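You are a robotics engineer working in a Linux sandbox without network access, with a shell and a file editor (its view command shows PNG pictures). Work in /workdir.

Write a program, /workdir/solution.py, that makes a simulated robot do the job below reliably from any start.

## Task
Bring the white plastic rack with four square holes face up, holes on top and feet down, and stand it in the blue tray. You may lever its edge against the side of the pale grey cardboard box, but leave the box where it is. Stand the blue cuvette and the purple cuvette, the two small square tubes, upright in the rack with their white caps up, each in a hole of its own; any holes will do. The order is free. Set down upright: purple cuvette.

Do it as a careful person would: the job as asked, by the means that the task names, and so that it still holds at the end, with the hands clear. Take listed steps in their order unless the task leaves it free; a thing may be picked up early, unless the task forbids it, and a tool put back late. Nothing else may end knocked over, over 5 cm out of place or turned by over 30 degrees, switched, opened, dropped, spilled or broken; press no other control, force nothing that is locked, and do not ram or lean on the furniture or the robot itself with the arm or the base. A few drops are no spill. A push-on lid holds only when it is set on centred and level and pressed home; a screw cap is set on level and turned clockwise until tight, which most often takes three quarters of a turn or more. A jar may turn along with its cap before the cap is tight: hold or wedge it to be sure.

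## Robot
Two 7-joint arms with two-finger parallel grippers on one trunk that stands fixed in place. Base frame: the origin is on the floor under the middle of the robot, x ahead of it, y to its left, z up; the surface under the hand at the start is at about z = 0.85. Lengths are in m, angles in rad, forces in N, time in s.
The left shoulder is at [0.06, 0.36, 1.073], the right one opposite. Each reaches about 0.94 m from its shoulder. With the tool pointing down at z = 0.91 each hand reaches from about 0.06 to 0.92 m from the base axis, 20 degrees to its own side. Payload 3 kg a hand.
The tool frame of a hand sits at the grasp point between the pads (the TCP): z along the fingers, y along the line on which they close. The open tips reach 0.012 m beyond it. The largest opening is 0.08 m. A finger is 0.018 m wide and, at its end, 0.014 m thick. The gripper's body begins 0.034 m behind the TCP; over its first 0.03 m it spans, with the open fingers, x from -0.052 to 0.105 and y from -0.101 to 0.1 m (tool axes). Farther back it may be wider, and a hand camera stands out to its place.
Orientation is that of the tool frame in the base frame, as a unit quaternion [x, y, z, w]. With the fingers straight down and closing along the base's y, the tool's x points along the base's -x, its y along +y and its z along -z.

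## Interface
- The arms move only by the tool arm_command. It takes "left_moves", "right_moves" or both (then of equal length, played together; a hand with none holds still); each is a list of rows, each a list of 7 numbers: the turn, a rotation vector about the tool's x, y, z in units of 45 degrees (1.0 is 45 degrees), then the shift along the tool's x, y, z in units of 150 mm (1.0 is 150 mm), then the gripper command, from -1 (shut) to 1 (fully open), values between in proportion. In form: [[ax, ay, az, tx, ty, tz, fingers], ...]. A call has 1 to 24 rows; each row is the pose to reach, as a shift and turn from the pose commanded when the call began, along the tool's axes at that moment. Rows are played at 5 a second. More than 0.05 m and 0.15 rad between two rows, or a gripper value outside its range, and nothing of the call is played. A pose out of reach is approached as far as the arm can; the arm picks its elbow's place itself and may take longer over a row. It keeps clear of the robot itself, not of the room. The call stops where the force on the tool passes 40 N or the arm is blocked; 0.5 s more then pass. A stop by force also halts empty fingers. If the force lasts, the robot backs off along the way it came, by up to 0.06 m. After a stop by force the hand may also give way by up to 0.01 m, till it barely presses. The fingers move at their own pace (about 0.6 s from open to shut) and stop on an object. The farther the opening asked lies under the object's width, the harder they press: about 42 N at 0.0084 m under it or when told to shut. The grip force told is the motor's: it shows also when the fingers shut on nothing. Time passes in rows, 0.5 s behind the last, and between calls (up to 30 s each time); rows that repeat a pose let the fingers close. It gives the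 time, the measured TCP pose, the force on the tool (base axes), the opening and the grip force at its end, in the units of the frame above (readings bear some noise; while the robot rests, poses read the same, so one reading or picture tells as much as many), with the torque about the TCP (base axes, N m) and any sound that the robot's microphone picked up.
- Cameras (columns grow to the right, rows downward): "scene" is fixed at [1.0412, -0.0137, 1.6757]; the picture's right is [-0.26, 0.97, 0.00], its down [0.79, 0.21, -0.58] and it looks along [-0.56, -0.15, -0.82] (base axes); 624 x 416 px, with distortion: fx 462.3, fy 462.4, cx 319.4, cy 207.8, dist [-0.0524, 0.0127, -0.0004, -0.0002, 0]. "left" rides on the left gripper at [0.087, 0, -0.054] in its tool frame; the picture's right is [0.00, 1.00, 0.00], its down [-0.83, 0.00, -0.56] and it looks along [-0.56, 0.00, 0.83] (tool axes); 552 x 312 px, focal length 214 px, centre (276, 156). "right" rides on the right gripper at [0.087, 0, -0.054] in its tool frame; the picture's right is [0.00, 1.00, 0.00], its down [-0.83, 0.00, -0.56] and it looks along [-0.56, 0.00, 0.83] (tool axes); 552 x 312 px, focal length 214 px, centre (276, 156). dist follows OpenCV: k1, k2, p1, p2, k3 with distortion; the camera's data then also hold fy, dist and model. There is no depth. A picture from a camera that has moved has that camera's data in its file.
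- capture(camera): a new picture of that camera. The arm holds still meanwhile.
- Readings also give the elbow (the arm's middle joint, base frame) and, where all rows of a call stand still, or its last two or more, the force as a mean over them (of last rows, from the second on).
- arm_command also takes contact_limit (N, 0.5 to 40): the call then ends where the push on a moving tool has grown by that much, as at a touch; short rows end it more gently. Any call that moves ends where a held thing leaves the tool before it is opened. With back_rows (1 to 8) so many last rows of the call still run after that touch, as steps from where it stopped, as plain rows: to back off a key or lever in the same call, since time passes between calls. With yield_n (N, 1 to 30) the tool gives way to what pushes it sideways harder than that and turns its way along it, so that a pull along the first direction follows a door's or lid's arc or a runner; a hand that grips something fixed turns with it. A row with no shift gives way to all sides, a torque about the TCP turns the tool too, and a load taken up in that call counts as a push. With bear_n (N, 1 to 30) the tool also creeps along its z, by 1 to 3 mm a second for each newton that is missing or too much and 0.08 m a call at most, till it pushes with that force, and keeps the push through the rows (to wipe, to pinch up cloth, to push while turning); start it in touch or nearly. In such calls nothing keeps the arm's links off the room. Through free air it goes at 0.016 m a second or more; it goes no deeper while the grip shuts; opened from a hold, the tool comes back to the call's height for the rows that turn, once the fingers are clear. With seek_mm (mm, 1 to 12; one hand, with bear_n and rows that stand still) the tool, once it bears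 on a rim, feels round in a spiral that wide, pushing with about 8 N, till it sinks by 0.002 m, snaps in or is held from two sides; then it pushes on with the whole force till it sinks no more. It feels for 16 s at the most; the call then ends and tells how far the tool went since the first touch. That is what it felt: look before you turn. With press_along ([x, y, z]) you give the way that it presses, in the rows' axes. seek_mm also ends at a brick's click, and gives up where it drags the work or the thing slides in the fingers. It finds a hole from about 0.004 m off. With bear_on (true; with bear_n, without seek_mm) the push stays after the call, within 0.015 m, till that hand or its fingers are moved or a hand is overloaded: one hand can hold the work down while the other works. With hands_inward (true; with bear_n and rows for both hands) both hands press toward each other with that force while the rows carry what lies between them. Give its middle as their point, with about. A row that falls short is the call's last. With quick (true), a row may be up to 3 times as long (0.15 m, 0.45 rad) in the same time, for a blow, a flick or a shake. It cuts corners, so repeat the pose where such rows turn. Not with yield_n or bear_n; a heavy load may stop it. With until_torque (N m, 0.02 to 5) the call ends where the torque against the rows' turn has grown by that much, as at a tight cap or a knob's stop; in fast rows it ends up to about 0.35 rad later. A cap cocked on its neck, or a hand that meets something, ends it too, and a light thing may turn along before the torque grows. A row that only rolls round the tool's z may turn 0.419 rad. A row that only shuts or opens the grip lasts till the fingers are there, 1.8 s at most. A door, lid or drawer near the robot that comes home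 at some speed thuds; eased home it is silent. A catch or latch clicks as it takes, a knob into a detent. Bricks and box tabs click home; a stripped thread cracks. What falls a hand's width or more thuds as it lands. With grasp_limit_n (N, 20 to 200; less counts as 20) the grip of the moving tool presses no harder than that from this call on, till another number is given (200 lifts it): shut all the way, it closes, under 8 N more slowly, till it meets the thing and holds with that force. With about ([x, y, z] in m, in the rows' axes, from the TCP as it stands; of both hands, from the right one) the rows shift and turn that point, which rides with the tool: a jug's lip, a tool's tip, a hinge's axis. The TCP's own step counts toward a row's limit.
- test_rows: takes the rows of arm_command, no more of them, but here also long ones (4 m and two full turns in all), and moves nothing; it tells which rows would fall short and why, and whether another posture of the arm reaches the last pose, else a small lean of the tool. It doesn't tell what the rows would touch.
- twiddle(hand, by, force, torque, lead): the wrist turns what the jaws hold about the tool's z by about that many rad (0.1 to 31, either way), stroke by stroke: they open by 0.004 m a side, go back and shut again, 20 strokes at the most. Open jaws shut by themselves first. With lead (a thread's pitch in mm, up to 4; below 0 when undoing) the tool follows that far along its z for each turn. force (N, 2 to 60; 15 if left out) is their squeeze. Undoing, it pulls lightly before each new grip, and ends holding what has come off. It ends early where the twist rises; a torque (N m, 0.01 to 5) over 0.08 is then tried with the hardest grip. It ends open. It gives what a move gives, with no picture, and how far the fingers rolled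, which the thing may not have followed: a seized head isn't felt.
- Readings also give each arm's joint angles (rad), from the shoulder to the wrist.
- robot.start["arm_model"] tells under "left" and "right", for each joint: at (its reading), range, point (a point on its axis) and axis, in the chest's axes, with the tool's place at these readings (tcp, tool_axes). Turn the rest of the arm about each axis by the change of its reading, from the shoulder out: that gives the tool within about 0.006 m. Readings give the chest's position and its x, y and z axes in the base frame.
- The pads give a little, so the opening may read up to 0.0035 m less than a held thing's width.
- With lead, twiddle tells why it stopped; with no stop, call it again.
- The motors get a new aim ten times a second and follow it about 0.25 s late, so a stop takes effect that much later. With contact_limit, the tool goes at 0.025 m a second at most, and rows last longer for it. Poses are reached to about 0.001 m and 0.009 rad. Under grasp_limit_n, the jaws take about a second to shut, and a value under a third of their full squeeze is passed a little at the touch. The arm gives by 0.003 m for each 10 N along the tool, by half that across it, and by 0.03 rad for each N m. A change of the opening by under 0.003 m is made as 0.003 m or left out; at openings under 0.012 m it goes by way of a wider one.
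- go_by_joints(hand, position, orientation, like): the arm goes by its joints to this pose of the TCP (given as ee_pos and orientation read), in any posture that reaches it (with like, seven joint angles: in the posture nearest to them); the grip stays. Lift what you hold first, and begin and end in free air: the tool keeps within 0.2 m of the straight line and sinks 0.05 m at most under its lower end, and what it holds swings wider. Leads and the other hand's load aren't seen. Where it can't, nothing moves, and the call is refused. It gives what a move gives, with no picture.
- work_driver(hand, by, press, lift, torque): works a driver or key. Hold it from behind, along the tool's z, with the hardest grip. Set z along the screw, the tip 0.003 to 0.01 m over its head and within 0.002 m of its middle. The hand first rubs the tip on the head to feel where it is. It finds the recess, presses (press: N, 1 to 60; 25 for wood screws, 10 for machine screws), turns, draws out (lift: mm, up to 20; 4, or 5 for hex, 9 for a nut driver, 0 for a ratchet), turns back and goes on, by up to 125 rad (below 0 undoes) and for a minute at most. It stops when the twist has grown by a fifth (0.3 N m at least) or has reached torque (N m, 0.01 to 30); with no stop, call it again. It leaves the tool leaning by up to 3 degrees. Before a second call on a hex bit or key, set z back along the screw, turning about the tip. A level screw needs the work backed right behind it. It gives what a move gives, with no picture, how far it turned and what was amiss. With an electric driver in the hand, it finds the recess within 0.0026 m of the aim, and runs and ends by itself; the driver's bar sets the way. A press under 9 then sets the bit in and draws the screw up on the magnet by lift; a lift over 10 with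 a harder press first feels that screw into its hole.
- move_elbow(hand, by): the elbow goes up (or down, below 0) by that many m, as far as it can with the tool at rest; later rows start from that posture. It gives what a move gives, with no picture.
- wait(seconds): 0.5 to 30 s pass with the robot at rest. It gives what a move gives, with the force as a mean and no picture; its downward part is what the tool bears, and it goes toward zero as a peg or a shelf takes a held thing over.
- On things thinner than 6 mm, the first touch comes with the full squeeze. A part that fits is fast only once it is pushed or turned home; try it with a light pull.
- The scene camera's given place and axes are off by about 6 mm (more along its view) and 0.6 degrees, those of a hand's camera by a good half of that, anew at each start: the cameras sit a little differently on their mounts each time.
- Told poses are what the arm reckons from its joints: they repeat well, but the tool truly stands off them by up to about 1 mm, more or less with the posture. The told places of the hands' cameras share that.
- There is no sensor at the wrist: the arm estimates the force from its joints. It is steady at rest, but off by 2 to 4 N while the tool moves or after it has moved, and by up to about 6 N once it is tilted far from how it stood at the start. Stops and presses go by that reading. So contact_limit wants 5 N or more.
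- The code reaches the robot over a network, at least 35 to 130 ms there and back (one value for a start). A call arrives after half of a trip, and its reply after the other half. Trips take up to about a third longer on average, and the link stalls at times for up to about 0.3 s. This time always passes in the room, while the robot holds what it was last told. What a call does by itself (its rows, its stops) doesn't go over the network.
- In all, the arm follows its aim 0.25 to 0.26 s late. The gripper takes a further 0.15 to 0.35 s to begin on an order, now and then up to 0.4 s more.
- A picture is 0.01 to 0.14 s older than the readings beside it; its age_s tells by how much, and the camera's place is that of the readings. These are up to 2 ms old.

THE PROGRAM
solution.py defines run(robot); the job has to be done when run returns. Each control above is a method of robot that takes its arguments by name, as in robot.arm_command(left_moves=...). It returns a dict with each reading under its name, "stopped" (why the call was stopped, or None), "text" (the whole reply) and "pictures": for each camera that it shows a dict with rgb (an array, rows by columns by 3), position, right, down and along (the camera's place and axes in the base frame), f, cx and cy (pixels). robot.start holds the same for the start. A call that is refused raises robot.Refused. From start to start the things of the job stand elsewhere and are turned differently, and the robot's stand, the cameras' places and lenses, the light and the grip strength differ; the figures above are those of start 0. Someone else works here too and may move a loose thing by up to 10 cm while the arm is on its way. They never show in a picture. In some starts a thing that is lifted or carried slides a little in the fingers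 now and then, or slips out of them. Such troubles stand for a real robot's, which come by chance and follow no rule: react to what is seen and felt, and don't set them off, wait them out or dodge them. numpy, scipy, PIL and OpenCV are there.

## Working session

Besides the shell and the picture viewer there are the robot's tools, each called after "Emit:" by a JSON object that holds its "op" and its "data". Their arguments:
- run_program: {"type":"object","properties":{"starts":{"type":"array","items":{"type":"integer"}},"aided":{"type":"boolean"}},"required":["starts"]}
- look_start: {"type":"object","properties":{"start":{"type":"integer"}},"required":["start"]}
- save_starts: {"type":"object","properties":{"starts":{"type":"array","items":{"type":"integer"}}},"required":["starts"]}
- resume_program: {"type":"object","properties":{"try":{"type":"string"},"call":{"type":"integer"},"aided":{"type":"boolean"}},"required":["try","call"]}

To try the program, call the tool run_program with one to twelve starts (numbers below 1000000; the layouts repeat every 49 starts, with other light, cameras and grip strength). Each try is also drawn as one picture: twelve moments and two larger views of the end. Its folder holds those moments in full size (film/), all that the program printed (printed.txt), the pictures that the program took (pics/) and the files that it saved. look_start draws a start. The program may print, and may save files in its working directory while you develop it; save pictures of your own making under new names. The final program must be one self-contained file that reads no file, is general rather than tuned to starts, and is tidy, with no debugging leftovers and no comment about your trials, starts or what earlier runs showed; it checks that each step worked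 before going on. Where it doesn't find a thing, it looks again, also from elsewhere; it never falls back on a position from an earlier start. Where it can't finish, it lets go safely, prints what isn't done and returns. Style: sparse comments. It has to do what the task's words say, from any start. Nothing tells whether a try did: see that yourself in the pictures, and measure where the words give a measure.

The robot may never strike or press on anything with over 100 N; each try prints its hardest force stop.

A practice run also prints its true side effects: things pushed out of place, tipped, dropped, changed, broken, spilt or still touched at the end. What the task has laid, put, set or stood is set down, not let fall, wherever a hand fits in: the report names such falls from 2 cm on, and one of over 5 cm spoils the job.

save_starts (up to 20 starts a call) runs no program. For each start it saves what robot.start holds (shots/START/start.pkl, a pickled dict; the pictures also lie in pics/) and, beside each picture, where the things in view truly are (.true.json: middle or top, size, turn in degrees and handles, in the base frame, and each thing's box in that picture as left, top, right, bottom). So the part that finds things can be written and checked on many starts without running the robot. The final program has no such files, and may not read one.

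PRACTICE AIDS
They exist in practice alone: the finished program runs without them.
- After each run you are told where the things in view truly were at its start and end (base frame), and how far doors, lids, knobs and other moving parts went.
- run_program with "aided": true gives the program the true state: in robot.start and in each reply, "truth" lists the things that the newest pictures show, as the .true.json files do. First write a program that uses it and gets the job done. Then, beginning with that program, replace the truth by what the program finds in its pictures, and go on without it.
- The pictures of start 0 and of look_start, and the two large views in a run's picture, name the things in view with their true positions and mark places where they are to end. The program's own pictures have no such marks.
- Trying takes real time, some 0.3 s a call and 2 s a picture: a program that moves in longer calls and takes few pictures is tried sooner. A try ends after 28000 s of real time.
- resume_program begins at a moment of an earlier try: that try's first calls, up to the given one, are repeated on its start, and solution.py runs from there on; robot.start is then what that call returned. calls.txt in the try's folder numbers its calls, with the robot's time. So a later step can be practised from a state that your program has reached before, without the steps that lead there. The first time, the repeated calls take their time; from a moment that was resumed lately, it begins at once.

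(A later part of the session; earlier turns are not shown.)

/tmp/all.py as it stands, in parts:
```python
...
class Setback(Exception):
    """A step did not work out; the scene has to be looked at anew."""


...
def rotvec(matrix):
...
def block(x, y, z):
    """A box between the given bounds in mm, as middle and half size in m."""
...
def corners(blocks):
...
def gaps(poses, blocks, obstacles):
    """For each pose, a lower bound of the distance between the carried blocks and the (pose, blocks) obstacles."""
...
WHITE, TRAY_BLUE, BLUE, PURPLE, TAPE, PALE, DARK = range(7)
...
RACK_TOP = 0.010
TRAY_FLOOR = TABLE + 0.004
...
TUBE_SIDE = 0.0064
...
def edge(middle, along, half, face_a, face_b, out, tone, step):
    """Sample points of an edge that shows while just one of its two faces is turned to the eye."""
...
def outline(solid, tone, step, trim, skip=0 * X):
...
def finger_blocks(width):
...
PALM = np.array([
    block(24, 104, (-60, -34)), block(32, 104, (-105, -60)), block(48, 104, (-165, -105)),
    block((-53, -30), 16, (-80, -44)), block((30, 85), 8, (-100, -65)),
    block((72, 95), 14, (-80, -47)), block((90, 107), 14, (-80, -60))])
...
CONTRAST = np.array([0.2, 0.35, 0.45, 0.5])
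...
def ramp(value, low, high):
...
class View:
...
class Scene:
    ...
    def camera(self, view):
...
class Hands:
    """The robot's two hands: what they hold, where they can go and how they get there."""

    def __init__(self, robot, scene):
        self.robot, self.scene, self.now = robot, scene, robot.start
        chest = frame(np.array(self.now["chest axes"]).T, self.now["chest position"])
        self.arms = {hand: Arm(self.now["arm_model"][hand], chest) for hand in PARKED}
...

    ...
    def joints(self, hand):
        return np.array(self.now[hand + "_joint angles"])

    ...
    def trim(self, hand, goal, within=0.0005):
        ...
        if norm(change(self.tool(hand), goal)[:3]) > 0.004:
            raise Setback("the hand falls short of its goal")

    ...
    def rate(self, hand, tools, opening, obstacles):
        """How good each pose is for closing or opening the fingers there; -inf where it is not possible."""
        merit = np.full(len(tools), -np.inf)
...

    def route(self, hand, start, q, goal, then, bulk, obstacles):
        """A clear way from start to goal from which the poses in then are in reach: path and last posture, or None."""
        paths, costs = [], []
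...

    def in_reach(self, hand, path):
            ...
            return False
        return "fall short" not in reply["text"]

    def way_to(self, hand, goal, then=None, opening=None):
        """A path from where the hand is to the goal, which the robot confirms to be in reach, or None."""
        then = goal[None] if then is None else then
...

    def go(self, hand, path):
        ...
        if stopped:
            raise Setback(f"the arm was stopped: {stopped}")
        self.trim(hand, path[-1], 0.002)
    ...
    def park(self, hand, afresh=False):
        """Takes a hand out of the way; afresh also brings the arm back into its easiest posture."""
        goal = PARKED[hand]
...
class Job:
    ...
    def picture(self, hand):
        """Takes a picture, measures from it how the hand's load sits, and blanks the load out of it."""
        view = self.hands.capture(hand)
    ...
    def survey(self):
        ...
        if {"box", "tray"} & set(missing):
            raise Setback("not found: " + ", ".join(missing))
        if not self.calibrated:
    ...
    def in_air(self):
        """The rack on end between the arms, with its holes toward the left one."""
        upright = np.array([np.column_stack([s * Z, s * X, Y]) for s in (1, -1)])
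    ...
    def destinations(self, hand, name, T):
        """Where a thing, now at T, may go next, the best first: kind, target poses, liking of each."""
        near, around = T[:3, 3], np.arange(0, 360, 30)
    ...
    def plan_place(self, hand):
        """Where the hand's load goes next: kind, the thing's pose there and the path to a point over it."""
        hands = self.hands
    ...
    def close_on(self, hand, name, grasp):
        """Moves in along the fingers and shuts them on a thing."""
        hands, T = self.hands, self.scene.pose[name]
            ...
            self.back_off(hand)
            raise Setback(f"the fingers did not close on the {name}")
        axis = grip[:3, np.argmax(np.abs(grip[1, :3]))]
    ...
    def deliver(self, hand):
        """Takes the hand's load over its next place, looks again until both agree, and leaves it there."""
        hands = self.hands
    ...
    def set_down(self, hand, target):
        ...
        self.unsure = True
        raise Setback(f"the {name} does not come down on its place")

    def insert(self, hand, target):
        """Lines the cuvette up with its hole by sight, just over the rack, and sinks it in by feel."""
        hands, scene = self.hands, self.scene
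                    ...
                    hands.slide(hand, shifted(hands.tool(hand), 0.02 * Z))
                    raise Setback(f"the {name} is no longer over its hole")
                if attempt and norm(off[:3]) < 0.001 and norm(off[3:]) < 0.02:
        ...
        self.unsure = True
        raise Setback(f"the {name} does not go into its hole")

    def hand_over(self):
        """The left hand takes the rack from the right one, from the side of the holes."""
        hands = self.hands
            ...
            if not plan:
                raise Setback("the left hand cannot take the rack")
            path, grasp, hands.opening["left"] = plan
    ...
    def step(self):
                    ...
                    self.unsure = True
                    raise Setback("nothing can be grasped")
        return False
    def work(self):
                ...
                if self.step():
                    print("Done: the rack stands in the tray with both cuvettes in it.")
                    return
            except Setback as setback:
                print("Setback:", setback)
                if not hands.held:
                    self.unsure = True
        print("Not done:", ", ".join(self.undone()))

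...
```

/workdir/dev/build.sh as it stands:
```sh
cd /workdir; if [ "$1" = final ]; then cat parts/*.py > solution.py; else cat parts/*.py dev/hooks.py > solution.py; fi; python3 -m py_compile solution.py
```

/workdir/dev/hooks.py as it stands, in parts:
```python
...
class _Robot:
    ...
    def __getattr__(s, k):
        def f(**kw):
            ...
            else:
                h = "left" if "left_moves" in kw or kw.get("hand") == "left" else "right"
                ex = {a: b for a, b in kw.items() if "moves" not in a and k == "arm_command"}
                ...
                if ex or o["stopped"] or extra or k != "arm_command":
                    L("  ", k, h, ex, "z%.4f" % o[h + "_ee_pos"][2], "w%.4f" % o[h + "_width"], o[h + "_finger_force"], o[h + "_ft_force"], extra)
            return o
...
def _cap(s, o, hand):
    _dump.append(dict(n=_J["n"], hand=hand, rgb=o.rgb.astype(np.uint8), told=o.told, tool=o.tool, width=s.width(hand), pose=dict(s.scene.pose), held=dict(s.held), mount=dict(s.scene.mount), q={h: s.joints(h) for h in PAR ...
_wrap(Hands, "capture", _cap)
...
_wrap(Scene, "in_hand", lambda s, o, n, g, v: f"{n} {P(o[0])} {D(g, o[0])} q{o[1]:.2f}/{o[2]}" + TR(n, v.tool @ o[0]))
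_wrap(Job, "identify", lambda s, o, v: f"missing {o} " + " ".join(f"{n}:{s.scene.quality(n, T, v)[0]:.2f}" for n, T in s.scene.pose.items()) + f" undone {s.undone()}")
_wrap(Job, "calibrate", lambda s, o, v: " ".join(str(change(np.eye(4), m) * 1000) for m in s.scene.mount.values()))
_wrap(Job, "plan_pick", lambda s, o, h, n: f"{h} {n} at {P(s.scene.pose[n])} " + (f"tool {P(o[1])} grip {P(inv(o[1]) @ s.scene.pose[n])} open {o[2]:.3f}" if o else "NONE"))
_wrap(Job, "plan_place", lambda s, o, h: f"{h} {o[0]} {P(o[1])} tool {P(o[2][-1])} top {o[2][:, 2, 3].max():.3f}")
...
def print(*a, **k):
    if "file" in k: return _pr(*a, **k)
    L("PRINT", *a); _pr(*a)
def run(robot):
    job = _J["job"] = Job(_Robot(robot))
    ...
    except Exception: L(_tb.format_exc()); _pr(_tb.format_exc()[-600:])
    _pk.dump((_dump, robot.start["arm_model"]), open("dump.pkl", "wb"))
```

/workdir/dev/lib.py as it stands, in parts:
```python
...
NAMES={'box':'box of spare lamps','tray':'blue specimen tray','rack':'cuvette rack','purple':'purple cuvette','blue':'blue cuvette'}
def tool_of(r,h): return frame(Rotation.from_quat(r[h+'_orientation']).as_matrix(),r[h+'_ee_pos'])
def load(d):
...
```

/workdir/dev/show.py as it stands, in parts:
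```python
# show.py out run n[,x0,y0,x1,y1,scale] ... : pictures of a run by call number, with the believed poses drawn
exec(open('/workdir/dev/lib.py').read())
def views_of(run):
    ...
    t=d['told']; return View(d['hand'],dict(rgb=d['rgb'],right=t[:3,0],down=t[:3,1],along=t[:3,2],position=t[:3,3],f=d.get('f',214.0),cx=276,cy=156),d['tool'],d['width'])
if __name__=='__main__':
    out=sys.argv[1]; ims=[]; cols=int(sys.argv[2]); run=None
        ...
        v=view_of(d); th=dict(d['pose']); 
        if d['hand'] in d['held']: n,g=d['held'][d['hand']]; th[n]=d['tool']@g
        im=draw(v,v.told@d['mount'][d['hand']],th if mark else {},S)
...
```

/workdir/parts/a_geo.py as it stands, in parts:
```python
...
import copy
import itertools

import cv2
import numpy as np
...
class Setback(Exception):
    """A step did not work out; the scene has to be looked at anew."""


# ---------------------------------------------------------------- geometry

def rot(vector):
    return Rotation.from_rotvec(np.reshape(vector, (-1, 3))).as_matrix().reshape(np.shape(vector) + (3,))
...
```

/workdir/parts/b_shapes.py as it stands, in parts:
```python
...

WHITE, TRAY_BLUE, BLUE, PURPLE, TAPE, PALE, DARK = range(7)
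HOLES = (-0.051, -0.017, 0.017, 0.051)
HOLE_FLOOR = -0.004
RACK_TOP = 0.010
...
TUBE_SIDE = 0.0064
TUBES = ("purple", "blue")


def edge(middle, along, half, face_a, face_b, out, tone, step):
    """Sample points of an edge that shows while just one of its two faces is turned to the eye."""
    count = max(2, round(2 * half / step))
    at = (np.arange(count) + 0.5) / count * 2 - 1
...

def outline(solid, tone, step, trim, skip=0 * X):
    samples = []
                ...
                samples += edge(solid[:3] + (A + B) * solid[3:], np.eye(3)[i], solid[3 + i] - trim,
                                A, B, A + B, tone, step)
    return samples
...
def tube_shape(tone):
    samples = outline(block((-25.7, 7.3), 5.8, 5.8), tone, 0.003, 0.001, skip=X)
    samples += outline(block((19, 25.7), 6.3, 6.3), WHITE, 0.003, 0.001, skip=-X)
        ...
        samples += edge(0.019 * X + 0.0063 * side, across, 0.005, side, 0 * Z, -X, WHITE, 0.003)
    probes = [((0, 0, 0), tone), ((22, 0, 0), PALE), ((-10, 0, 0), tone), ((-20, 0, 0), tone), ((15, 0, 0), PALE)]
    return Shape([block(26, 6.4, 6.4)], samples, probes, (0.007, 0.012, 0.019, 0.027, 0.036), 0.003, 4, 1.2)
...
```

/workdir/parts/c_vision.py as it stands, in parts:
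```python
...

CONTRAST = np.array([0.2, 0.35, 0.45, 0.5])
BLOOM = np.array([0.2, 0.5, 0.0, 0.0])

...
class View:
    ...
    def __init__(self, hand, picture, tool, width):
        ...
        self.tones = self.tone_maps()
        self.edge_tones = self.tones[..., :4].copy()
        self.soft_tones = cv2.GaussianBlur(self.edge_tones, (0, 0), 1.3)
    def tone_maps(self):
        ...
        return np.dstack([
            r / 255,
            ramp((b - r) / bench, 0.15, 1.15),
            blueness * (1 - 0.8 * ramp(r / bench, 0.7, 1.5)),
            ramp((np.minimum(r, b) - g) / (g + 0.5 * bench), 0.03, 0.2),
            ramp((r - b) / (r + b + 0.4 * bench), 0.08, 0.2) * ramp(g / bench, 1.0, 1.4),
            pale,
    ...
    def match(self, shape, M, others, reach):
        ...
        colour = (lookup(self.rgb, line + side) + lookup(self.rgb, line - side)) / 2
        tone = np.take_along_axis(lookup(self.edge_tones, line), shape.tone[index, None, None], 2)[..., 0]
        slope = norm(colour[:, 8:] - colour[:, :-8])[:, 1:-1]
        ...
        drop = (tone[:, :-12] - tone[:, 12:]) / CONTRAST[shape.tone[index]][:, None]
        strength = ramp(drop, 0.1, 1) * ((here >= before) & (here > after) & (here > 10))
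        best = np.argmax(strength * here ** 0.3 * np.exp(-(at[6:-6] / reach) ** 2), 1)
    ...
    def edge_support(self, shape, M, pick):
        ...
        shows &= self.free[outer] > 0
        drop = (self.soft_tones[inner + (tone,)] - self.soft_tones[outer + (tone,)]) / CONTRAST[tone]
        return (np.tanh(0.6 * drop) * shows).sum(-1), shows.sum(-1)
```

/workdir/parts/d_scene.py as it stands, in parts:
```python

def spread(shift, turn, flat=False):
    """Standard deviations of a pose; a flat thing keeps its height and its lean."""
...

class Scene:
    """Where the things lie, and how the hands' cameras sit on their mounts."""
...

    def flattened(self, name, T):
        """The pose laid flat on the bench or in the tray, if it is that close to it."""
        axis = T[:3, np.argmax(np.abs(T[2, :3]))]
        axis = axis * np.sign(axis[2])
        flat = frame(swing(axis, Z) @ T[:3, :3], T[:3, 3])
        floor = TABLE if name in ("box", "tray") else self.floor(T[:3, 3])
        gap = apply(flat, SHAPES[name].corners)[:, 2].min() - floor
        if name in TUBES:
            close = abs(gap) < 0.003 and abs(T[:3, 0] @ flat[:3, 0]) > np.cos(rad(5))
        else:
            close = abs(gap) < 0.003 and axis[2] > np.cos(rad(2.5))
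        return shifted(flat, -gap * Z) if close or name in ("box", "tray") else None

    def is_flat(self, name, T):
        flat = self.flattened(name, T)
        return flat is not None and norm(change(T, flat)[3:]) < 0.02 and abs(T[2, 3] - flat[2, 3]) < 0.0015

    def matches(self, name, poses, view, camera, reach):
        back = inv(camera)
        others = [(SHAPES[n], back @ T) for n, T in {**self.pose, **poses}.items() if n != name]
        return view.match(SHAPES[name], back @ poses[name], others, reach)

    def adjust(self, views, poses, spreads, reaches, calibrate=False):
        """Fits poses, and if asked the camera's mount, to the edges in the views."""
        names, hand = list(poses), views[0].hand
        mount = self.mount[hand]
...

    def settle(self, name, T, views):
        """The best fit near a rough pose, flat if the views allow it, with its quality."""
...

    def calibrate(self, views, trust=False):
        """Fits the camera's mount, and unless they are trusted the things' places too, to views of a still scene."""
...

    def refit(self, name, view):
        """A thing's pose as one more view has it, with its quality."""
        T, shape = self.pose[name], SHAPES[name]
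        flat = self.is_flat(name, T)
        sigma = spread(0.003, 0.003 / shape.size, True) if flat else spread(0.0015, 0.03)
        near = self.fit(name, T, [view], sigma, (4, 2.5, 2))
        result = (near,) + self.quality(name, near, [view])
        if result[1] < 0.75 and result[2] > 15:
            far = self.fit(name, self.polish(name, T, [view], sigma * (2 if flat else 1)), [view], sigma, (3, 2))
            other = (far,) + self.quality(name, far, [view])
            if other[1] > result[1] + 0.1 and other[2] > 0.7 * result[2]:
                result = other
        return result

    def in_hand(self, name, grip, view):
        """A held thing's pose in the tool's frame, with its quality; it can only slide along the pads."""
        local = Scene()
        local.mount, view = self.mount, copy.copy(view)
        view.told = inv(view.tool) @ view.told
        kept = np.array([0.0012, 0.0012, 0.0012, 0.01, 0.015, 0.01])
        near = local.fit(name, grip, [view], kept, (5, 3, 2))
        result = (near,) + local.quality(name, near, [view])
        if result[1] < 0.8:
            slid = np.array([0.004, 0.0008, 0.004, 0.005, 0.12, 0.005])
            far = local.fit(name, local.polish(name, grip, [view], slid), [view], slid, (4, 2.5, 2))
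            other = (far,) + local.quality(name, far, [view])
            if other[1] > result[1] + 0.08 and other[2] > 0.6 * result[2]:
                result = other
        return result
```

```bash
cd /workdir; cp -r parts dev/parts_v1; python3 - <<'E'
import re
def sub(f,a,b):
    s=open(f).read(); assert s.count(a)==1,(f,a,s.count(a)); open(f,'w').write(s.replace(a,b))
sub('parts/a_geo.py','import itertools\n','import itertools\nfrom collections import namedtuple\n')
sub('parts/a_geo.py','''looked at anew."""
''','''looked at anew."""


class Slip(Setback):
    """A held thing has left the fingers."""
''')
sub('parts/b_shapes.py','HOLE_FLOOR = -0.004','HOLE_FLOOR = -0.007')
sub('parts/b_shapes.py','TUBES = ("purple", "blue")\n','TUBES = ("purple", "blue")\nCAP_UP = rot(-np.pi / 2 * Y)\nSEATS = frame(CAP_UP, [(x, 0, HOLE_FLOOR + TUBE_END) for x in HOLES])\n')
f='parts/d_scene.py'
s=open(f).read()
a=s.index('    def flattened'); b=s.index('    def matches')
s=s[:a]+'''    def flattened(self, name, T):
        """The pose laid flat on the bench or in the tray, if it is that close to it."""
        if name in TUBES:
            T = levelled(T)
        axis = T[:3, np.argmax(np.abs(T[2, :3]))]
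        axis = axis * np.sign(axis[2])
        flat = frame(swing(axis, Z) @ T[:3, :3], T[:3, 3])
        floor = TABLE if name in ("box", "tray") else self.floor(T[:3, 3])
        gap = apply(flat, SHAPES[name].corners)[:, 2].min() - floor
        close = abs(gap) < 0.003 and axis[2] > np.cos(rad(8 if name in TUBES else 2.5))
        return shifted(flat, -gap * Z) if close or name in ("box", "tray") else None

    def is_flat(self, name, T):
        flat = self.flattened(name, T)
        return flat is not None and norm(change(T, flat)[3:]) < 0.02 and abs(T[2, 3] - flat[2, 3]) < 0.0015

    def hole_under(self, T):
        """The number of the hole in which a cuvette at this pose stands cap up, or None."""
        if "rack" not in self.pose:
            return None
        T = inv(self.pose["rack"]) @ T
        off = np.abs(T[:3, 3] - TUBE_END * T[:3, 0] - (SEATS[:, :3, 3] - TUBE_END * Z)).max(1)
        return int(off.argmin()) if off.min() < 0.006 and T[2, 0] > np.cos(rad(16)) else None

'''+s[b:]
s=s.replace('''class Scene:''','''def levelled(T):
    """A lying cuvette's pose, rolled so that two of its sides are upright."""
    if abs(T[2, 0]) > 0.94:
        return T
    side = unit(np.cross(Z, T[:3, 0]))
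    return frame(np.column_stack([T[:3, 0], side, np.cross(T[:3, 0], side)]), T[:3, 3])


class Scene:''')
a=s.index('    def settle'); b=s.index('    def calibrate')
s=s[:a]+'''    def judged(self, name, T, views, sigma, reaches):
        T = self.fit(name, T, views, sigma, reaches)
        return Fit(T, *self.quality(name, T, views))

    def settle(self, name, T, views):
        """The best fit near a rough pose; flat on its ground or seated in a hole if the views allow it."""
        shape = SHAPES[name]
        free = self.judged(name, T, views, spread(0.006, 0.006 / shape.size, not shape.rolls), (5, 3, 2, 2))
        holes = {self.hole_under(T), self.hole_under(free.pose)} - {None} if name in TUBES else ()
        resting = [self.judged(name, self.pose["rack"] @ SEATS[hole], views, spread(0.0008, 0.04), (3, 2))
                   for hole in holes]
        flat = self.flattened(name, free.pose)
        if flat is not None:
            resting.append(self.judged(name, flat, views, spread(0.004, 0.1, True), (3, 2)))
        best = max(resting, key=lambda fit: fit.share, default=free)
        return best if best.share > free.share - (0.12 if name in TUBES else 0.06) else free

    def candidates(self, name, views):
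        shape = SHAPES[name]
        poses = self.rough_poses(name, views)
        if not len(poses):
            return []
        poses = self.distinct(name, poses, self.support(name, poses, views), 12)
        for scale in (0.004, 0.003, 0.002, 0.001):
            scale *= 0.6 if name in TUBES else 1
            sigma = spread(scale, scale / shape.size) * (1 if shape.rolls else np.array([1, 1, 0, 0, 0, 1]))
            steps = self.random.normal(size=(len(poses), 40, 6)) * sigma
            steps[:, 0] = 0
            tried = nudged(np.repeat(poses, 40, 0), steps.reshape(-1, 6))
            scores = self.support(name, tried, views).reshape(-1, 40)
            poses = tried.reshape(-1, 40, 4, 4)[np.arange(len(poses)), scores.argmax(1)]
        return list(self.distinct(name, poses, scores.max(1), 4))

    def seek(self, name, views):
        """Searches the whole bench for a thing: the best fit, or None."""
        poses = self.candidates(name, views)
        if name == "rack":
            poses += [T @ frame(rot(np.pi * X)) for T in poses[:2]]
        if name in TUBES and "rack" in self.pose and self.pose["rack"][2, 2] > 0.9:
            poses += list(self.pose["rack"] @ SEATS)
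        fits = [self.settle(name, T, views) for T in poses]
        return max(fits, key=lambda fit: fit.share * fit.count / (fit.count + 10 * len(views)), default=None)

'''+s[b:]
a=s.index('    def refit')
s=s[:a]+'''    def refit(self, name, view):
        """The fit of a thing to one more view."""
        T, shape = self.pose[name], SHAPES[name]
        flat = self.is_flat(name, T)
        sigma = spread(0.003, 0.003 / shape.size, True) if flat else spread(0.0015, 0.03)
        near = self.judged(name, T, [view], sigma, (4, 2.5, 2))
        if near.share < 0.75 and near.count > 15:
            far = self.judged(name, self.polish(name, T, [view], sigma * (2 if flat else 1)), [view], sigma, (3, 2))
            if far.share > near.share + 0.1 and far.count > 0.7 * near.count:
                return far
        return near

    def in_hand(self, name, grip, view):
        """The fit of a held thing in the tool's frame; it can only slide and turn between the pads."""
        local, views, home = Scene(), [copy.copy(view)], np.eye(4)
        local.mount, views[0].told = self.mount, inv(view.tool @ grip) @ view.told
        across = np.abs(grip[1, :3]) > 0.9
        fixed = across | (X > 0) & (name in TUBES) & (abs(unit(views[0].told[:3, 3])[0]) > 0.9)
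        kept = np.concatenate([np.where(fixed, 0.0004, 0.0012), np.where(across, 0.015, 0.006)])
        slid = np.concatenate([np.where(fixed, 0.0004, 0.005), np.where(across, 0.15, 0.006)])
        best = near = local.judged(name, home, views, kept, (5, 3, 2))
        if near.share < 0.8:
            starts = [local.polish(name, home, views, slid * scale) for scale in (1, 2)]
            if not fixed[0]:
                shifts = frame(p=np.outer(np.linspace(-1, 1, 101) * SHAPES[name].solids[0, 3], X))
                poses = np.concatenate([T @ shifts for T in [home] + starts])
                starts += list(local.distinct(name, poses, local.support(name, poses, views), 5))
            fits = [local.judged(name, T, views, slid, (4, 2.5, 2)) for T in starts]
            fits = [fit for fit in fits if fit.count > 0.6 * near.count and fit.share > max(near.share + 0.1, 0.6)
                    and distances(PAD[None], [(grip @ fit.pose, SHAPES[name].solids[:1])])[0] < 0.01]
            best = max(fits, key=lambda fit: fit.share, default=near)
        return best._replace(pose=grip @ best.pose)
'''
s=s.replace('''def spread(''','''Fit = namedtuple("Fit", "pose share count")


def spread(''',1)
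open(f,'w').write(s)
E
cat > dev/t_hand.py <<'E'
exec(open('/workdir/dev/show.py').read().split("if __name__")[0])
import time
np.set_printoptions(precision=1,suppress=True,linewidth=200)
bad=n=0
for run in sys.argv[1:]:
    D,_=views_of(run); sc=Scene(); last=None
    for k,d in D.items():
        if d['hand'] not in d['held']: last=None; continue
        name,g=d['held'][d['hand']][:2]
        if last is not None: g=last
        sc.mount=d['mount']; v=view_of(d); t0=time.time(); f=sc.in_hand(name,g,v); last=f.pose if f.share>0.4 else g
        t=(d['truth'] or {}).get(NAMES[name]); 
        if not t: continue
        T=d['tool']@last; e=(T[:3,3]-t['centre'])*1000; tilt=np.degrees(np.arccos(T[2,2 if name=='rack' else 0])); n+=1
        if norm(e)>3 or abs(tilt-t['tilt'])>4: bad+=1; print(run,k,name,e,'tilt %.0f/%d'%(tilt,t['tilt']),'q%.2f/%d'%f[1:],'%.1fs'%(time.time()-t0),last[:3,0],last[:3,3]*1000)
print(bad,n)
E
OMP_NUM_THREADS=1 python3 dev/t_hand.py 007_start0 008_start{1,2,3,4,5}
```

```text
007_start0 166 purple [ 0.3  1.2 26.1] tilt 90/89 q0.19/22 0.1s [-1. -0.  0.] [16.4  0.   7.1]
007_start0 267 purple [-7.5 -0.5 35.3] tilt 90/89 q0.06/5 0.1s [ 1.   0.  -0.3] [-15.2  -0.   13.2]
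008_start2 194 purple [ 1.  -1.  19.3] tilt 90/89 q0.67/9 0.1s [ 0.9  0.  -0.4] [-24.   -0.8   0.4]
008_start2 197 purple [10.4 16.7  1.1] tilt 0/0 q0.00/9 0.1s [ 0.9  0.  -0.4] [-24.   -0.8   0.4]
008_start2 199 purple [-2.9 -7.  -1.4] tilt 13/0 q0.67/6 0.1s [ 0.8 -0.  -0.6] [-15.1  -1.   25.5]
008_start4 93 blue [-0.6 -1.1  5.9] tilt 12/0 q0.70/24 0.1s [ 0.2  0.  -1. ] [ 1.6 -0.7 16.1]
008_start5 33 rack [-16.3  -0.3 -29.3] tilt 60/61 q0.77/70 0.2s [-0.9  0.  -0.3] [57.5 -1.7 41.8]
008_start5 36 rack [-33.7   4.7   1. ] tilt 2/2 q0.83/70 0.0s [-0.9  0.  -0.3] [57.2 -2.  42.3]
008_start5 40 rack [-32.6   4.6   0.4] tilt 2/2 q0.83/70 0.0s [-1.   0.  -0.3] [58.  -1.3 39.6]
008_start5 138 purple [-0.3 -6.1 -0.9] tilt 90/89 q0.70/22 0.1s [ 0.9  0.  -0.4] [-15.4  -0.5  18.9]
008_start5 141 purple [-0.5  0.2 -4.1] tilt 1/0 q0.82/22 0.0s [ 0.9  0.  -0.4] [-15.5  -0.6  18.7]
008_start5 143 purple [-0.5  0.5 -3.9] tilt 1/2 q0.82/22 0.0s [ 0.9  0.  -0.4] [-15.5  -0.8  18.5]
008_start5 193 purple [ 1.2  1.5 -2.5] tilt 1/1 q0.80/32 0.0s [ 0.  0. -1.] [ 0.3 -0.8 22.3]
13 148
```

```bash
cd /workdir; grep -v refit runs/008_start2/log.txt | grep "c19[0-9]\|c20[0-3]" | cut -c1-200;  python3 dev/show.py /tmp/a.png 4 008_start2 194,226,160,326,300,3 197,226,160,326,300,3 199,226,160,326,300,3 008_start4 93,226,160,326,300,3m 93,226,160,326,300,3 78,226,160,326,300,3m 008_start5 138,226,160,326,300,3 141,226,160,326,300,3
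```

```text
 244.0 c192    arm_command right {'grasp_limit_n': 28} z0.8658 w0.0122 26.6 [-0.4, 1.1, -1.5] []
 247.7 c194 in_hand purple (-15.5 0.0 17.8|x 0.90 -0.00 -0.43 z 0.00 1.00 0.00) d[-0.  0. -0.] r[ 0.  0. -0.] q0.22/11 ERR[ 0.5 -0.2 -0.1] tilt89 
 247.7 c195 plan_place right bench (526.1 -190.0 876.0|x 0.00 -0.00 1.00 z -0.87 0.50 0.00) tool (530.8 -181.8 932.7|x -0.21 -0.37 0.90 z -0.45 -0.78 -0.43) top 0.963 
 252.2 c197 in_hand purple (-15.6 0.0 18.0|x 0.90 0.00 -0.44 z -0.00 1.00 -0.00) d[-0.1  0.   0.2] r[-0.   0.8  0. ] q0.58/9 ERR[0.  0.1 1.2] tilt0 
 253.3 c199 in_hand purple (-15.1 0.0 18.2|x 0.90 0.00 -0.44 z -0.00 1.00 -0.00) d[0.5 0.  0.2] r[-0.  0.  0.] q0.42/9 ERR[-0.4 -0.9  1.8] tilt0 
 253.3 c200    arm_command right {'contact_limit': 6} z0.8992 w0.0122 26.6 [4.7, -1.6, -0.4] ["stopped in row 9 (right hand): the force on the tool changed by as much as was asked; the commanded pose 
 255.8 c200 lower 1.6 
```

View /tmp/a.png

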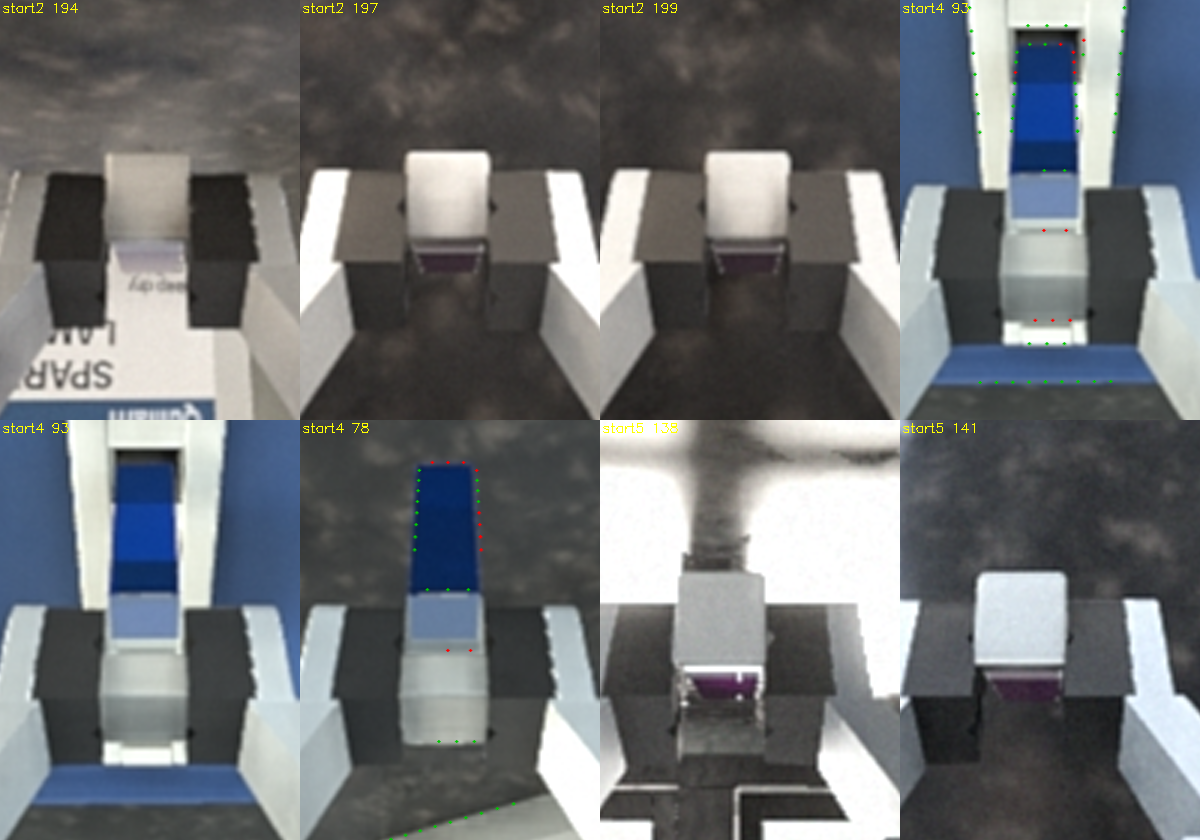

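```bash
cd /workdir; cat > dev/ed.py <<'E'
def sub(f,a,b):
    f='/workdir/parts/'+[x for x in __import__('os').listdir('/workdir/parts') if x.startswith(f)][0] if len(f)==1 else f
    s=open(f).read(); assert s.count(a)==1,(f,a,s.count(a)); open(f,'w').write(s.replace(a,b))
def between(f,a,b,new):
    f='/workdir/parts/'+[x for x in __import__('os').listdir('/workdir/parts') if x.startswith(f)][0] if len(f)==1 else f
    s=open(f).read(); assert s.count(a)==1,(a,s.count(a)); i=s.index(a); j=s.index(b,i+1) if b else len(s); open(f,'w').write(s[:i]+new+s[j:])
E
python3 - <<'E'
exec(open('dev/ed.py').read())
sub('b','''    count = max(2, round(2 * half / step))''','''    count = max(least, round(2 * half / step))''')
sub('b','def edge(middle, along, half, face_a, face_b, out, tone, step):','def edge(middle, along, half, face_a, face_b, out, tone, step, least=2):')
sub('b','def outline(solid, tone, step, trim, skip=0 * X):','def outline(solid, tone, step, trim, skip=0 * X, least=2):')
sub('b','A, B, A + B, tone, step)','A, B, A + B, tone, step, 2 if i == 0 else least)')
between('b','    samples = outline(block((-25.7','    probes = [((0, 0, 0), tone)','''    samples = outline(block((-25.7, 7.3), 5.8, 5.8), tone, 0.003, 0.001, skip=X, least=5)
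    samples += outline(block((19, 25.7), 6.3, 6.3), CAP, 0.003, 0.001, skip=-X, least=5)
    for side in (Y, -Y, Z, -Z):
        across = np.cross(X, side)
        samples += edge(0.0073 * X + 0.0058 * side, across, 0.005, side, 0 * Z, X, tone, 0.002)
        samples += edge(0.019 * X + 0.0063 * side, across, 0.005, side, 0 * Z, -X, CAP, 0.003)
''')
sub('b','WHITE, TRAY_BLUE, BLUE, PURPLE, TAPE, PALE, DARK = range(7)','WHITE, TRAY_BLUE, BLUE, PURPLE, CAP, TAPE, PALE, DARK = range(8)')
sub('c','CONTRAST = np.array([0.2, 0.35, 0.45, 0.5])\nBLOOM = np.array([0.2, 0.5, 0.0, 0.0])','CONTRAST = np.array([0.2, 0.35, 0.45, 0.5, 0.2])\nBLOOM = np.array([0.2, 0.5, 0.0, 0.0, 0.1])')
sub('c','self.tones[..., :4].copy()','self.tones[..., :CAP].copy()')
sub('c','''            ramp((r - b) / (r + b + 0.4''','''            r / 255,
            ramp((r - b) / (r + b + 0.4''')
sub('c','shape.tone[index, None, None], 2)','shape.tone[index, None, None] % CAP, 2)')
sub('c','''        strength = ramp(drop, 0.1, 1)''','''        drop = np.where(shape.tone[index, None] == CAP, np.maximum(drop, -0.7 * drop), drop)
        strength = ramp(drop, 0.1, 1)''')
sub('c','''drop = (self.soft_tones[inner + (tone,)] - self.soft_tones[outer + (tone,)]) / CONTRAST[tone]''','''drop = (self.soft_tones[inner + (tone % CAP,)] - self.soft_tones[outer + (tone % CAP,)]) / CONTRAST[tone]''')
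between('d','            fits = [fit for fit in fits if fit.count > 0.6','        return best._replace','''            fits = [fit for fit in fits if fit.share > max(near.share + 0.15, 0.68)
                    and distances(PAD[None], [(grip @ fit.pose, SHAPES[name].solids[:1])])[0] < 0.01]
            best = max(fits + [near], key=lambda fit: fit.count * (fit.share - 0.45))
''')
E
OMP_NUM_THREADS=1 python3 dev/t_hand.py 007_start0 008_start{1,2,3,4,5}
```

```text
007_start0 166 purple [ 0.3  1.2 26.1] tilt 90/89 q0.20/29 0.1s [-1. -0.  0.] [16.4  0.   7.1]
007_start0 267 purple [-8.  -0.2 16.3] tilt 28/89 q0.70/30 0.1s [ 0.2  0.  -1. ] [-10.7  -0.3  31.8]
008_start5 138 purple [-0.2 -6.1 -0.8] tilt 90/89 q0.85/25 0.0s [ 0.9  0.  -0.4] [-15.5  -0.4  18.8]
008_start5 141 purple [-0.5  0.2 -4.1] tilt 1/0 q0.84/25 0.0s [ 0.9  0.  -0.4] [-15.5  -0.6  18.7]
008_start5 143 purple [-0.5  0.5 -4. ] tilt 1/2 q0.84/25 0.0s [ 0.9  0.  -0.4] [-15.5  -0.8  18.6]
5 148
```

```bash
cd /workdir; cat > parts/f_hands.py <<'E'


# ---------------------------------------------------------------- moving

PARKED = {"left": pointing((0.35, 0.45, 1.3)), "right": pointing((0.38, -0.46, 1.22))}
BENCH = (frame(p=(0.6, 0, TABLE)), block(1500, 1500, (-100, 0))[None])
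OPEN = 0.08

Load = namedtuple("Load", "name grip opening")


def other(hand):
    return "left" if hand == "right" else "right"


def backed(tool, by):
    return shifted(tool, -by * tool[..., :3, 2])


def bonus(value, enough):
    return np.minimum(value / enough, 1)


def near(A, B, shift, turn):
    step = change(A, B)
    return (norm(step[..., :3]) < shift) & (norm(step[..., 3:]) < turn)


def thickness(name, grip):
    return 2 * np.abs(grip[1, :3]) @ SHAPES[name].solids[0, 3:]


class Hands:
    """The robot's two hands: what they hold, where they can go and how they get there."""

    def __init__(self, robot, scene):
        self.robot, self.scene, self.now = robot, scene, robot.start
        chest = frame(np.array(self.now["chest axes"]).T, self.now["chest position"])
        self.arms = {hand: Arm(self.now["arm_model"][hand], chest) for hand in PARKED}
        self.opening = {hand: OPEN for hand in PARKED}
        self.held = {}
        self.shunned = []
        self.left_bound = 0.21

    def tool(self, hand):
        return frame(Rotation.from_quat(self.now[hand + "_orientation"]).as_matrix(), self.now[hand + "_ee_pos"])

    def width(self, hand):
        return self.now[hand + "_width"]

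    def joints(self, hand):
        return np.array(self.now[hand + "_joint angles"])

    def capture(self, hand):
        return View(hand, self.robot.capture(camera=hand)["pictures"][hand], self.tool(hand), self.width(hand))

    def command(self, control, **arguments):
        """Runs one of the robot's controls and checks the grips; why it stopped early, or None."""
        try:
            self.now = control(**arguments)
        except self.robot.Refused as refusal:
            raise Setback(f"the robot refuses a move: {refusal}")
        for hand, load in list(self.held.items()):
            if self.width(hand) < thickness(load.name, load.grip) - 0.004 or self.now[hand + "_finger_force"] < 2:
                self.opening[hand] = self.held.pop(hand).opening
                raise Slip(f"the {load.name} has left the fingers", self.tool(hand)[:3, 3])
        return self.now["stopped"]

    def rows(self, hand, base, path):
        local = inv(base) @ path
        fingers = np.full(len(path), np.clip(self.opening[hand] / 0.04 - 1, -1, 1))
        return np.column_stack([rotvec(local[:, :3, :3]) / rad(45), local[:, :3, 3] / 0.15, fingers])

    def play(self, hand, path, **options):
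        base = self.tool(hand)
        while len(path):
            rows = self.rows(hand, base, path[:24])
            rows = rows[:max(1, np.cumprod(norm(rows[:, :3]) < 3.6).sum())]
            stopped = self.command(self.robot.arm_command, **{hand + "_moves": rows.tolist()}, **options)
            if stopped:
                return stopped
            base, path = path[len(rows) - 1], path[len(rows):]
        return None

    def slide(self, hand, goal, step=0.02, **options):
        return self.play(hand, spaced(self.tool(hand), goal[None], step, 0.1), **options)

    def trim(self, hand, goal, within=0.0007):
        for _ in range(2):
            if not near(self.tool(hand), goal, within, 8 * within) and self.slide(hand, goal):
                break
        if not near(self.tool(hand), goal, 0.004, 0.05):
            raise Setback("the hand falls short of its goal")

    def approach(self, hand, goal):
        """Moves slowly, ready to stop at a touch."""
        if not self.slide(hand, goal, 0.005, contact_limit=9):
            self.trim(hand, goal)
        elif not near(self.tool(hand), goal, 0.003, 0.05):
            raise Setback("the hand met something on its way")

    def set_fingers(self, hand, opening, **options):
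        self.opening[hand] = opening
        self.play(hand, np.array([self.tool(hand)] * 4), **options)

    def floors(self):
        tray = [(self.scene.pose["tray"], SHAPES["tray"].solids[:1])] if "tray" in self.scene.pose else []
        return [BENCH] + tray

    def obstacles(self, hand, without=()):
        """The things, the bench's left part, where the instrument stands, and the other hand."""
        things = [(T, SHAPES[n].solids[n == "tray":]) for n, T in self.scene.pose.items() if n not in without]
        instrument = frame(p=(0.47, self.left_bound, TABLE)), block((0, 800), (0, 600), (0, 285))[None]
        return things + [instrument, (self.tool(other(hand)), self.bulk(other(hand))[0][1])]

    def bulk(self, hand, opening=None, load=None):
        """The blocks of a hand, and of a load, each with their pose in the tool's frame."""
        parts = [(np.eye(4), np.vstack([PALM, finger_blocks(self.width(hand) if opening is None else opening)]))]
        return parts + ([(load.grip, SHAPES[load.name].solids)] if load else [])

    def rate(self, hand, tools, opening, obstacles, spare=1):
        """How good each pose is for closing or opening the fingers there; -inf where it is not possible."""
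        merit = np.full(len(tools), -np.inf)
        fingers, palm_room = finger_blocks(opening), 0.002 + 0.003 * spare
        palm_gap = gaps(tools, PALM, obstacles + self.floors())
        i = np.flatnonzero((palm_gap > palm_room) & (gaps(tools, fingers, self.floors()) > 0))
        way = np.array([backed(tools[i], by) for by in (0, 0.015, 0.03, 0.05)])
        finger_gap = gaps(way, fingers, obstacles).min(0)
        palm_gap = np.minimum(palm_gap[i], gaps(way[2:], PALM, obstacles + self.floors()).min(0))
        free = (finger_gap > 0.0015 * spare) & (palm_gap > palm_room)
        i, finger_gap, palm_gap = i[free], finger_gap[free], palm_gap[free]
        if len(i):
            q, margin = self.arms[hand].reach(tools[i])
            link_gap = self.arms[hand].link_gaps(q, obstacles + [BENCH])
            value = bonus(finger_gap, 0.008) + 2 * bonus(palm_gap, 0.02) + bonus(margin, 0.4) + bonus(link_gap, 0.05)
            value -= sum(near(failed, tools[i], 0.012, 0.25) for failed in self.shunned)
            merit[i] = np.where((margin > 0.03 + 0.05 * spare) & (link_gap > 0.005 * spare), value, -np.inf)
        return merit

    def route(self, hand, start, q, goal, then, bulk, obstacles):
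        """A clear way from start to goal from which the poses in then are in reach: path and last posture, or None."""
        paths, costs = [], []
        low, high = start[2, 3], goal[2, 3]
        for long_way in (False, True):
            line = between(start, goal, np.linspace(0, 1, 33), long_way)
            across = between(start, goal, np.clip(np.linspace(-1 / 6, 7 / 6, 33), 0, 1), long_way)
            paths.append(line)
            costs.append(0.4 * long_way)
            for rise, (path, knee) in itertools.product((0, 0.03, 0.07, 0.12, 0.19), ((across, 4), (line, 9))):
                path, top = path.copy(), max(low, high) + rise
                path[:, 2, 3] = np.interp(np.arange(33), (0, knee, 32 - knee, 32), (low, top, top, high))
                paths.append(path)
                costs.append(0.4 * long_way + 0.05 + 3 * rise * len(bulk))
        paths, obstacles = np.array(paths), obstacles + self.floors()
        gap = np.min([gaps(paths @ place, blocks, obstacles) for place, blocks in bulk], 0)
        clear = (gap.min(1) > min(0.012, gap[0, 0] - 0.001, gap[0, -1] - 0.001)) & (gap[0, -1] > 0.001)
        if not clear.any():
            return None
        paths, costs, gap = paths[clear], np.array(costs)[clear], gap[clear]
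        postures, margins = self.arms[hand].follow(np.concatenate([paths, np.tile(then, (len(paths), 1, 1, 1))], 1), q)
        link_gap = self.arms[hand].link_gaps(postures, obstacles)
        merit = 3 * bonus(gap, 0.04).mean(1) + 2 * bonus(gap.min(1), 0.025) + bonus(margins.min(1), 0.2) - costs
        merit[(margins[:, 2:].min(1) < 0) | (margins[:, 32:].min(1) < 0.02) | (link_gap[:, 2:].min(1) < 0)] = -np.inf
        best = np.argmax(merit)
        return (paths[best, 1:], postures[best, -1]) if np.isfinite(merit[best]) else None

    def in_reach(self, hand, path):
        path = path[np.unique(np.linspace(0, len(path) - 1, 24).round().astype(int))]
        try:
            reply = self.robot.test_rows(**{hand + "_moves": self.rows(hand, self.tool(hand), path).tolist()})
        except self.robot.Refused:
            return False
        return "fall short" not in reply["text"]

    def way_to(self, hand, goal, then=None, opening=None):
        """A path from where the hand is to the goal, which the robot confirms to be in reach, or None."""
        then = goal[None] if then is None else then
        found = self.route(hand, self.tool(hand), self.joints(hand), goal, then,
                           self.bulk(hand, opening, self.held.get(hand)), self.obstacles(hand))
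        return found[0] if found and self.in_reach(hand, np.concatenate([found[0], then])) else None

    def go(self, hand, path):
        careful = hand in self.held
        stopped = self.play(hand, spaced(self.tool(hand), path, 0.02 if careful else 0.035, 0.1 if careful else 0.13))
        if stopped:
            raise Setback(f"the arm was stopped: {stopped}")
        self.trim(hand, path[-1], 0.002)

    def travel(self, hand, goal):
        path = self.way_to(hand, goal, opening=max(self.opening[hand], self.width(hand)))
        if path is not None:
            self.go(hand, path)
        return path is not None

    def rise(self, hand, height):
        tool = self.tool(hand)
        if tool[2, 3] < height - 0.005:
            self.slide(hand, shifted(tool, (height - tool[2, 3]) * Z))

    def park(self, hand, afresh=False):
        """Takes a hand out of the way; afresh also brings the arm back into its easiest posture."""
        goal = PARKED[hand]
        if not near(self.tool(hand), goal, 0.02, 0.05) and not self.travel(hand, goal):
            self.rise(hand, 1.25)
            afresh = True
        easy = self.arms[hand].reach(goal[None])[0][0]
        if afresh and np.abs(easy - self.joints(hand)).max() > 0.3:
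            self.command(self.robot.go_by_joints, hand=hand, position=goal[:3, 3].tolist(), like=easy.tolist(),
                         orientation=Rotation.from_matrix(goal[:3, :3]).as_quat().tolist())
E
cat > parts/g_job.py <<'E'


# ---------------------------------------------------------------- the job

VANTAGES = [[pointing((0.47, -0.17, 1.2)), pointing((0.52, -0.02, 1.2), -50),
             pointing((0.62, -0.36, 1.17), 90), pointing((0.74, -0.17, 1.17), 160)],
            [pointing((0.6, -0.2, 1.08), 170), pointing((0.48, -0.28, 1.08), 100),
             pointing((0.5, -0.42, 1.1)), pointing((0.42, -0.1, 1.08), -10)],
            [pointing((0.72, -0.02, 1.17), 20), pointing((0.82, -0.1, 1.15), 120),
             pointing((0.8, -0.42, 1.12), 90), pointing((0.68, -0.42, 1.1), 20)]]
HOVER = 0.055
LIFT = {"tray": 0.035, "bench": 0.035, "hole": 0.06, "air": 0.0}
GRIP_FORCE = {"rack": 40, "purple": 28, "blue": 28}
SEEN = 0.5


def yawed(R, angles):
    return rot(np.outer(rad(angles), Z)) @ R


def overlooking(point, yaw, height):
    """The tool at a height over the bench, from where its camera looks at a point aslant."""
    tool = pointing((point[0], point[1], TABLE + height), yaw)
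    return shifted(tool, (0.84 * height - 0.042) * tool[:3, 0])


def suits(kind, grips, spare):
    """How well each grip suits a kind of destination."""
    if kind == "hole":
        lean = np.arccos(np.clip(-grips[:, 2, 0], -1, 1))
        return np.where(lean < rad(40 - 14 * spare), -2 * lean - 60 * np.abs(grips[:, 2, 3] - 0.014), -np.inf)
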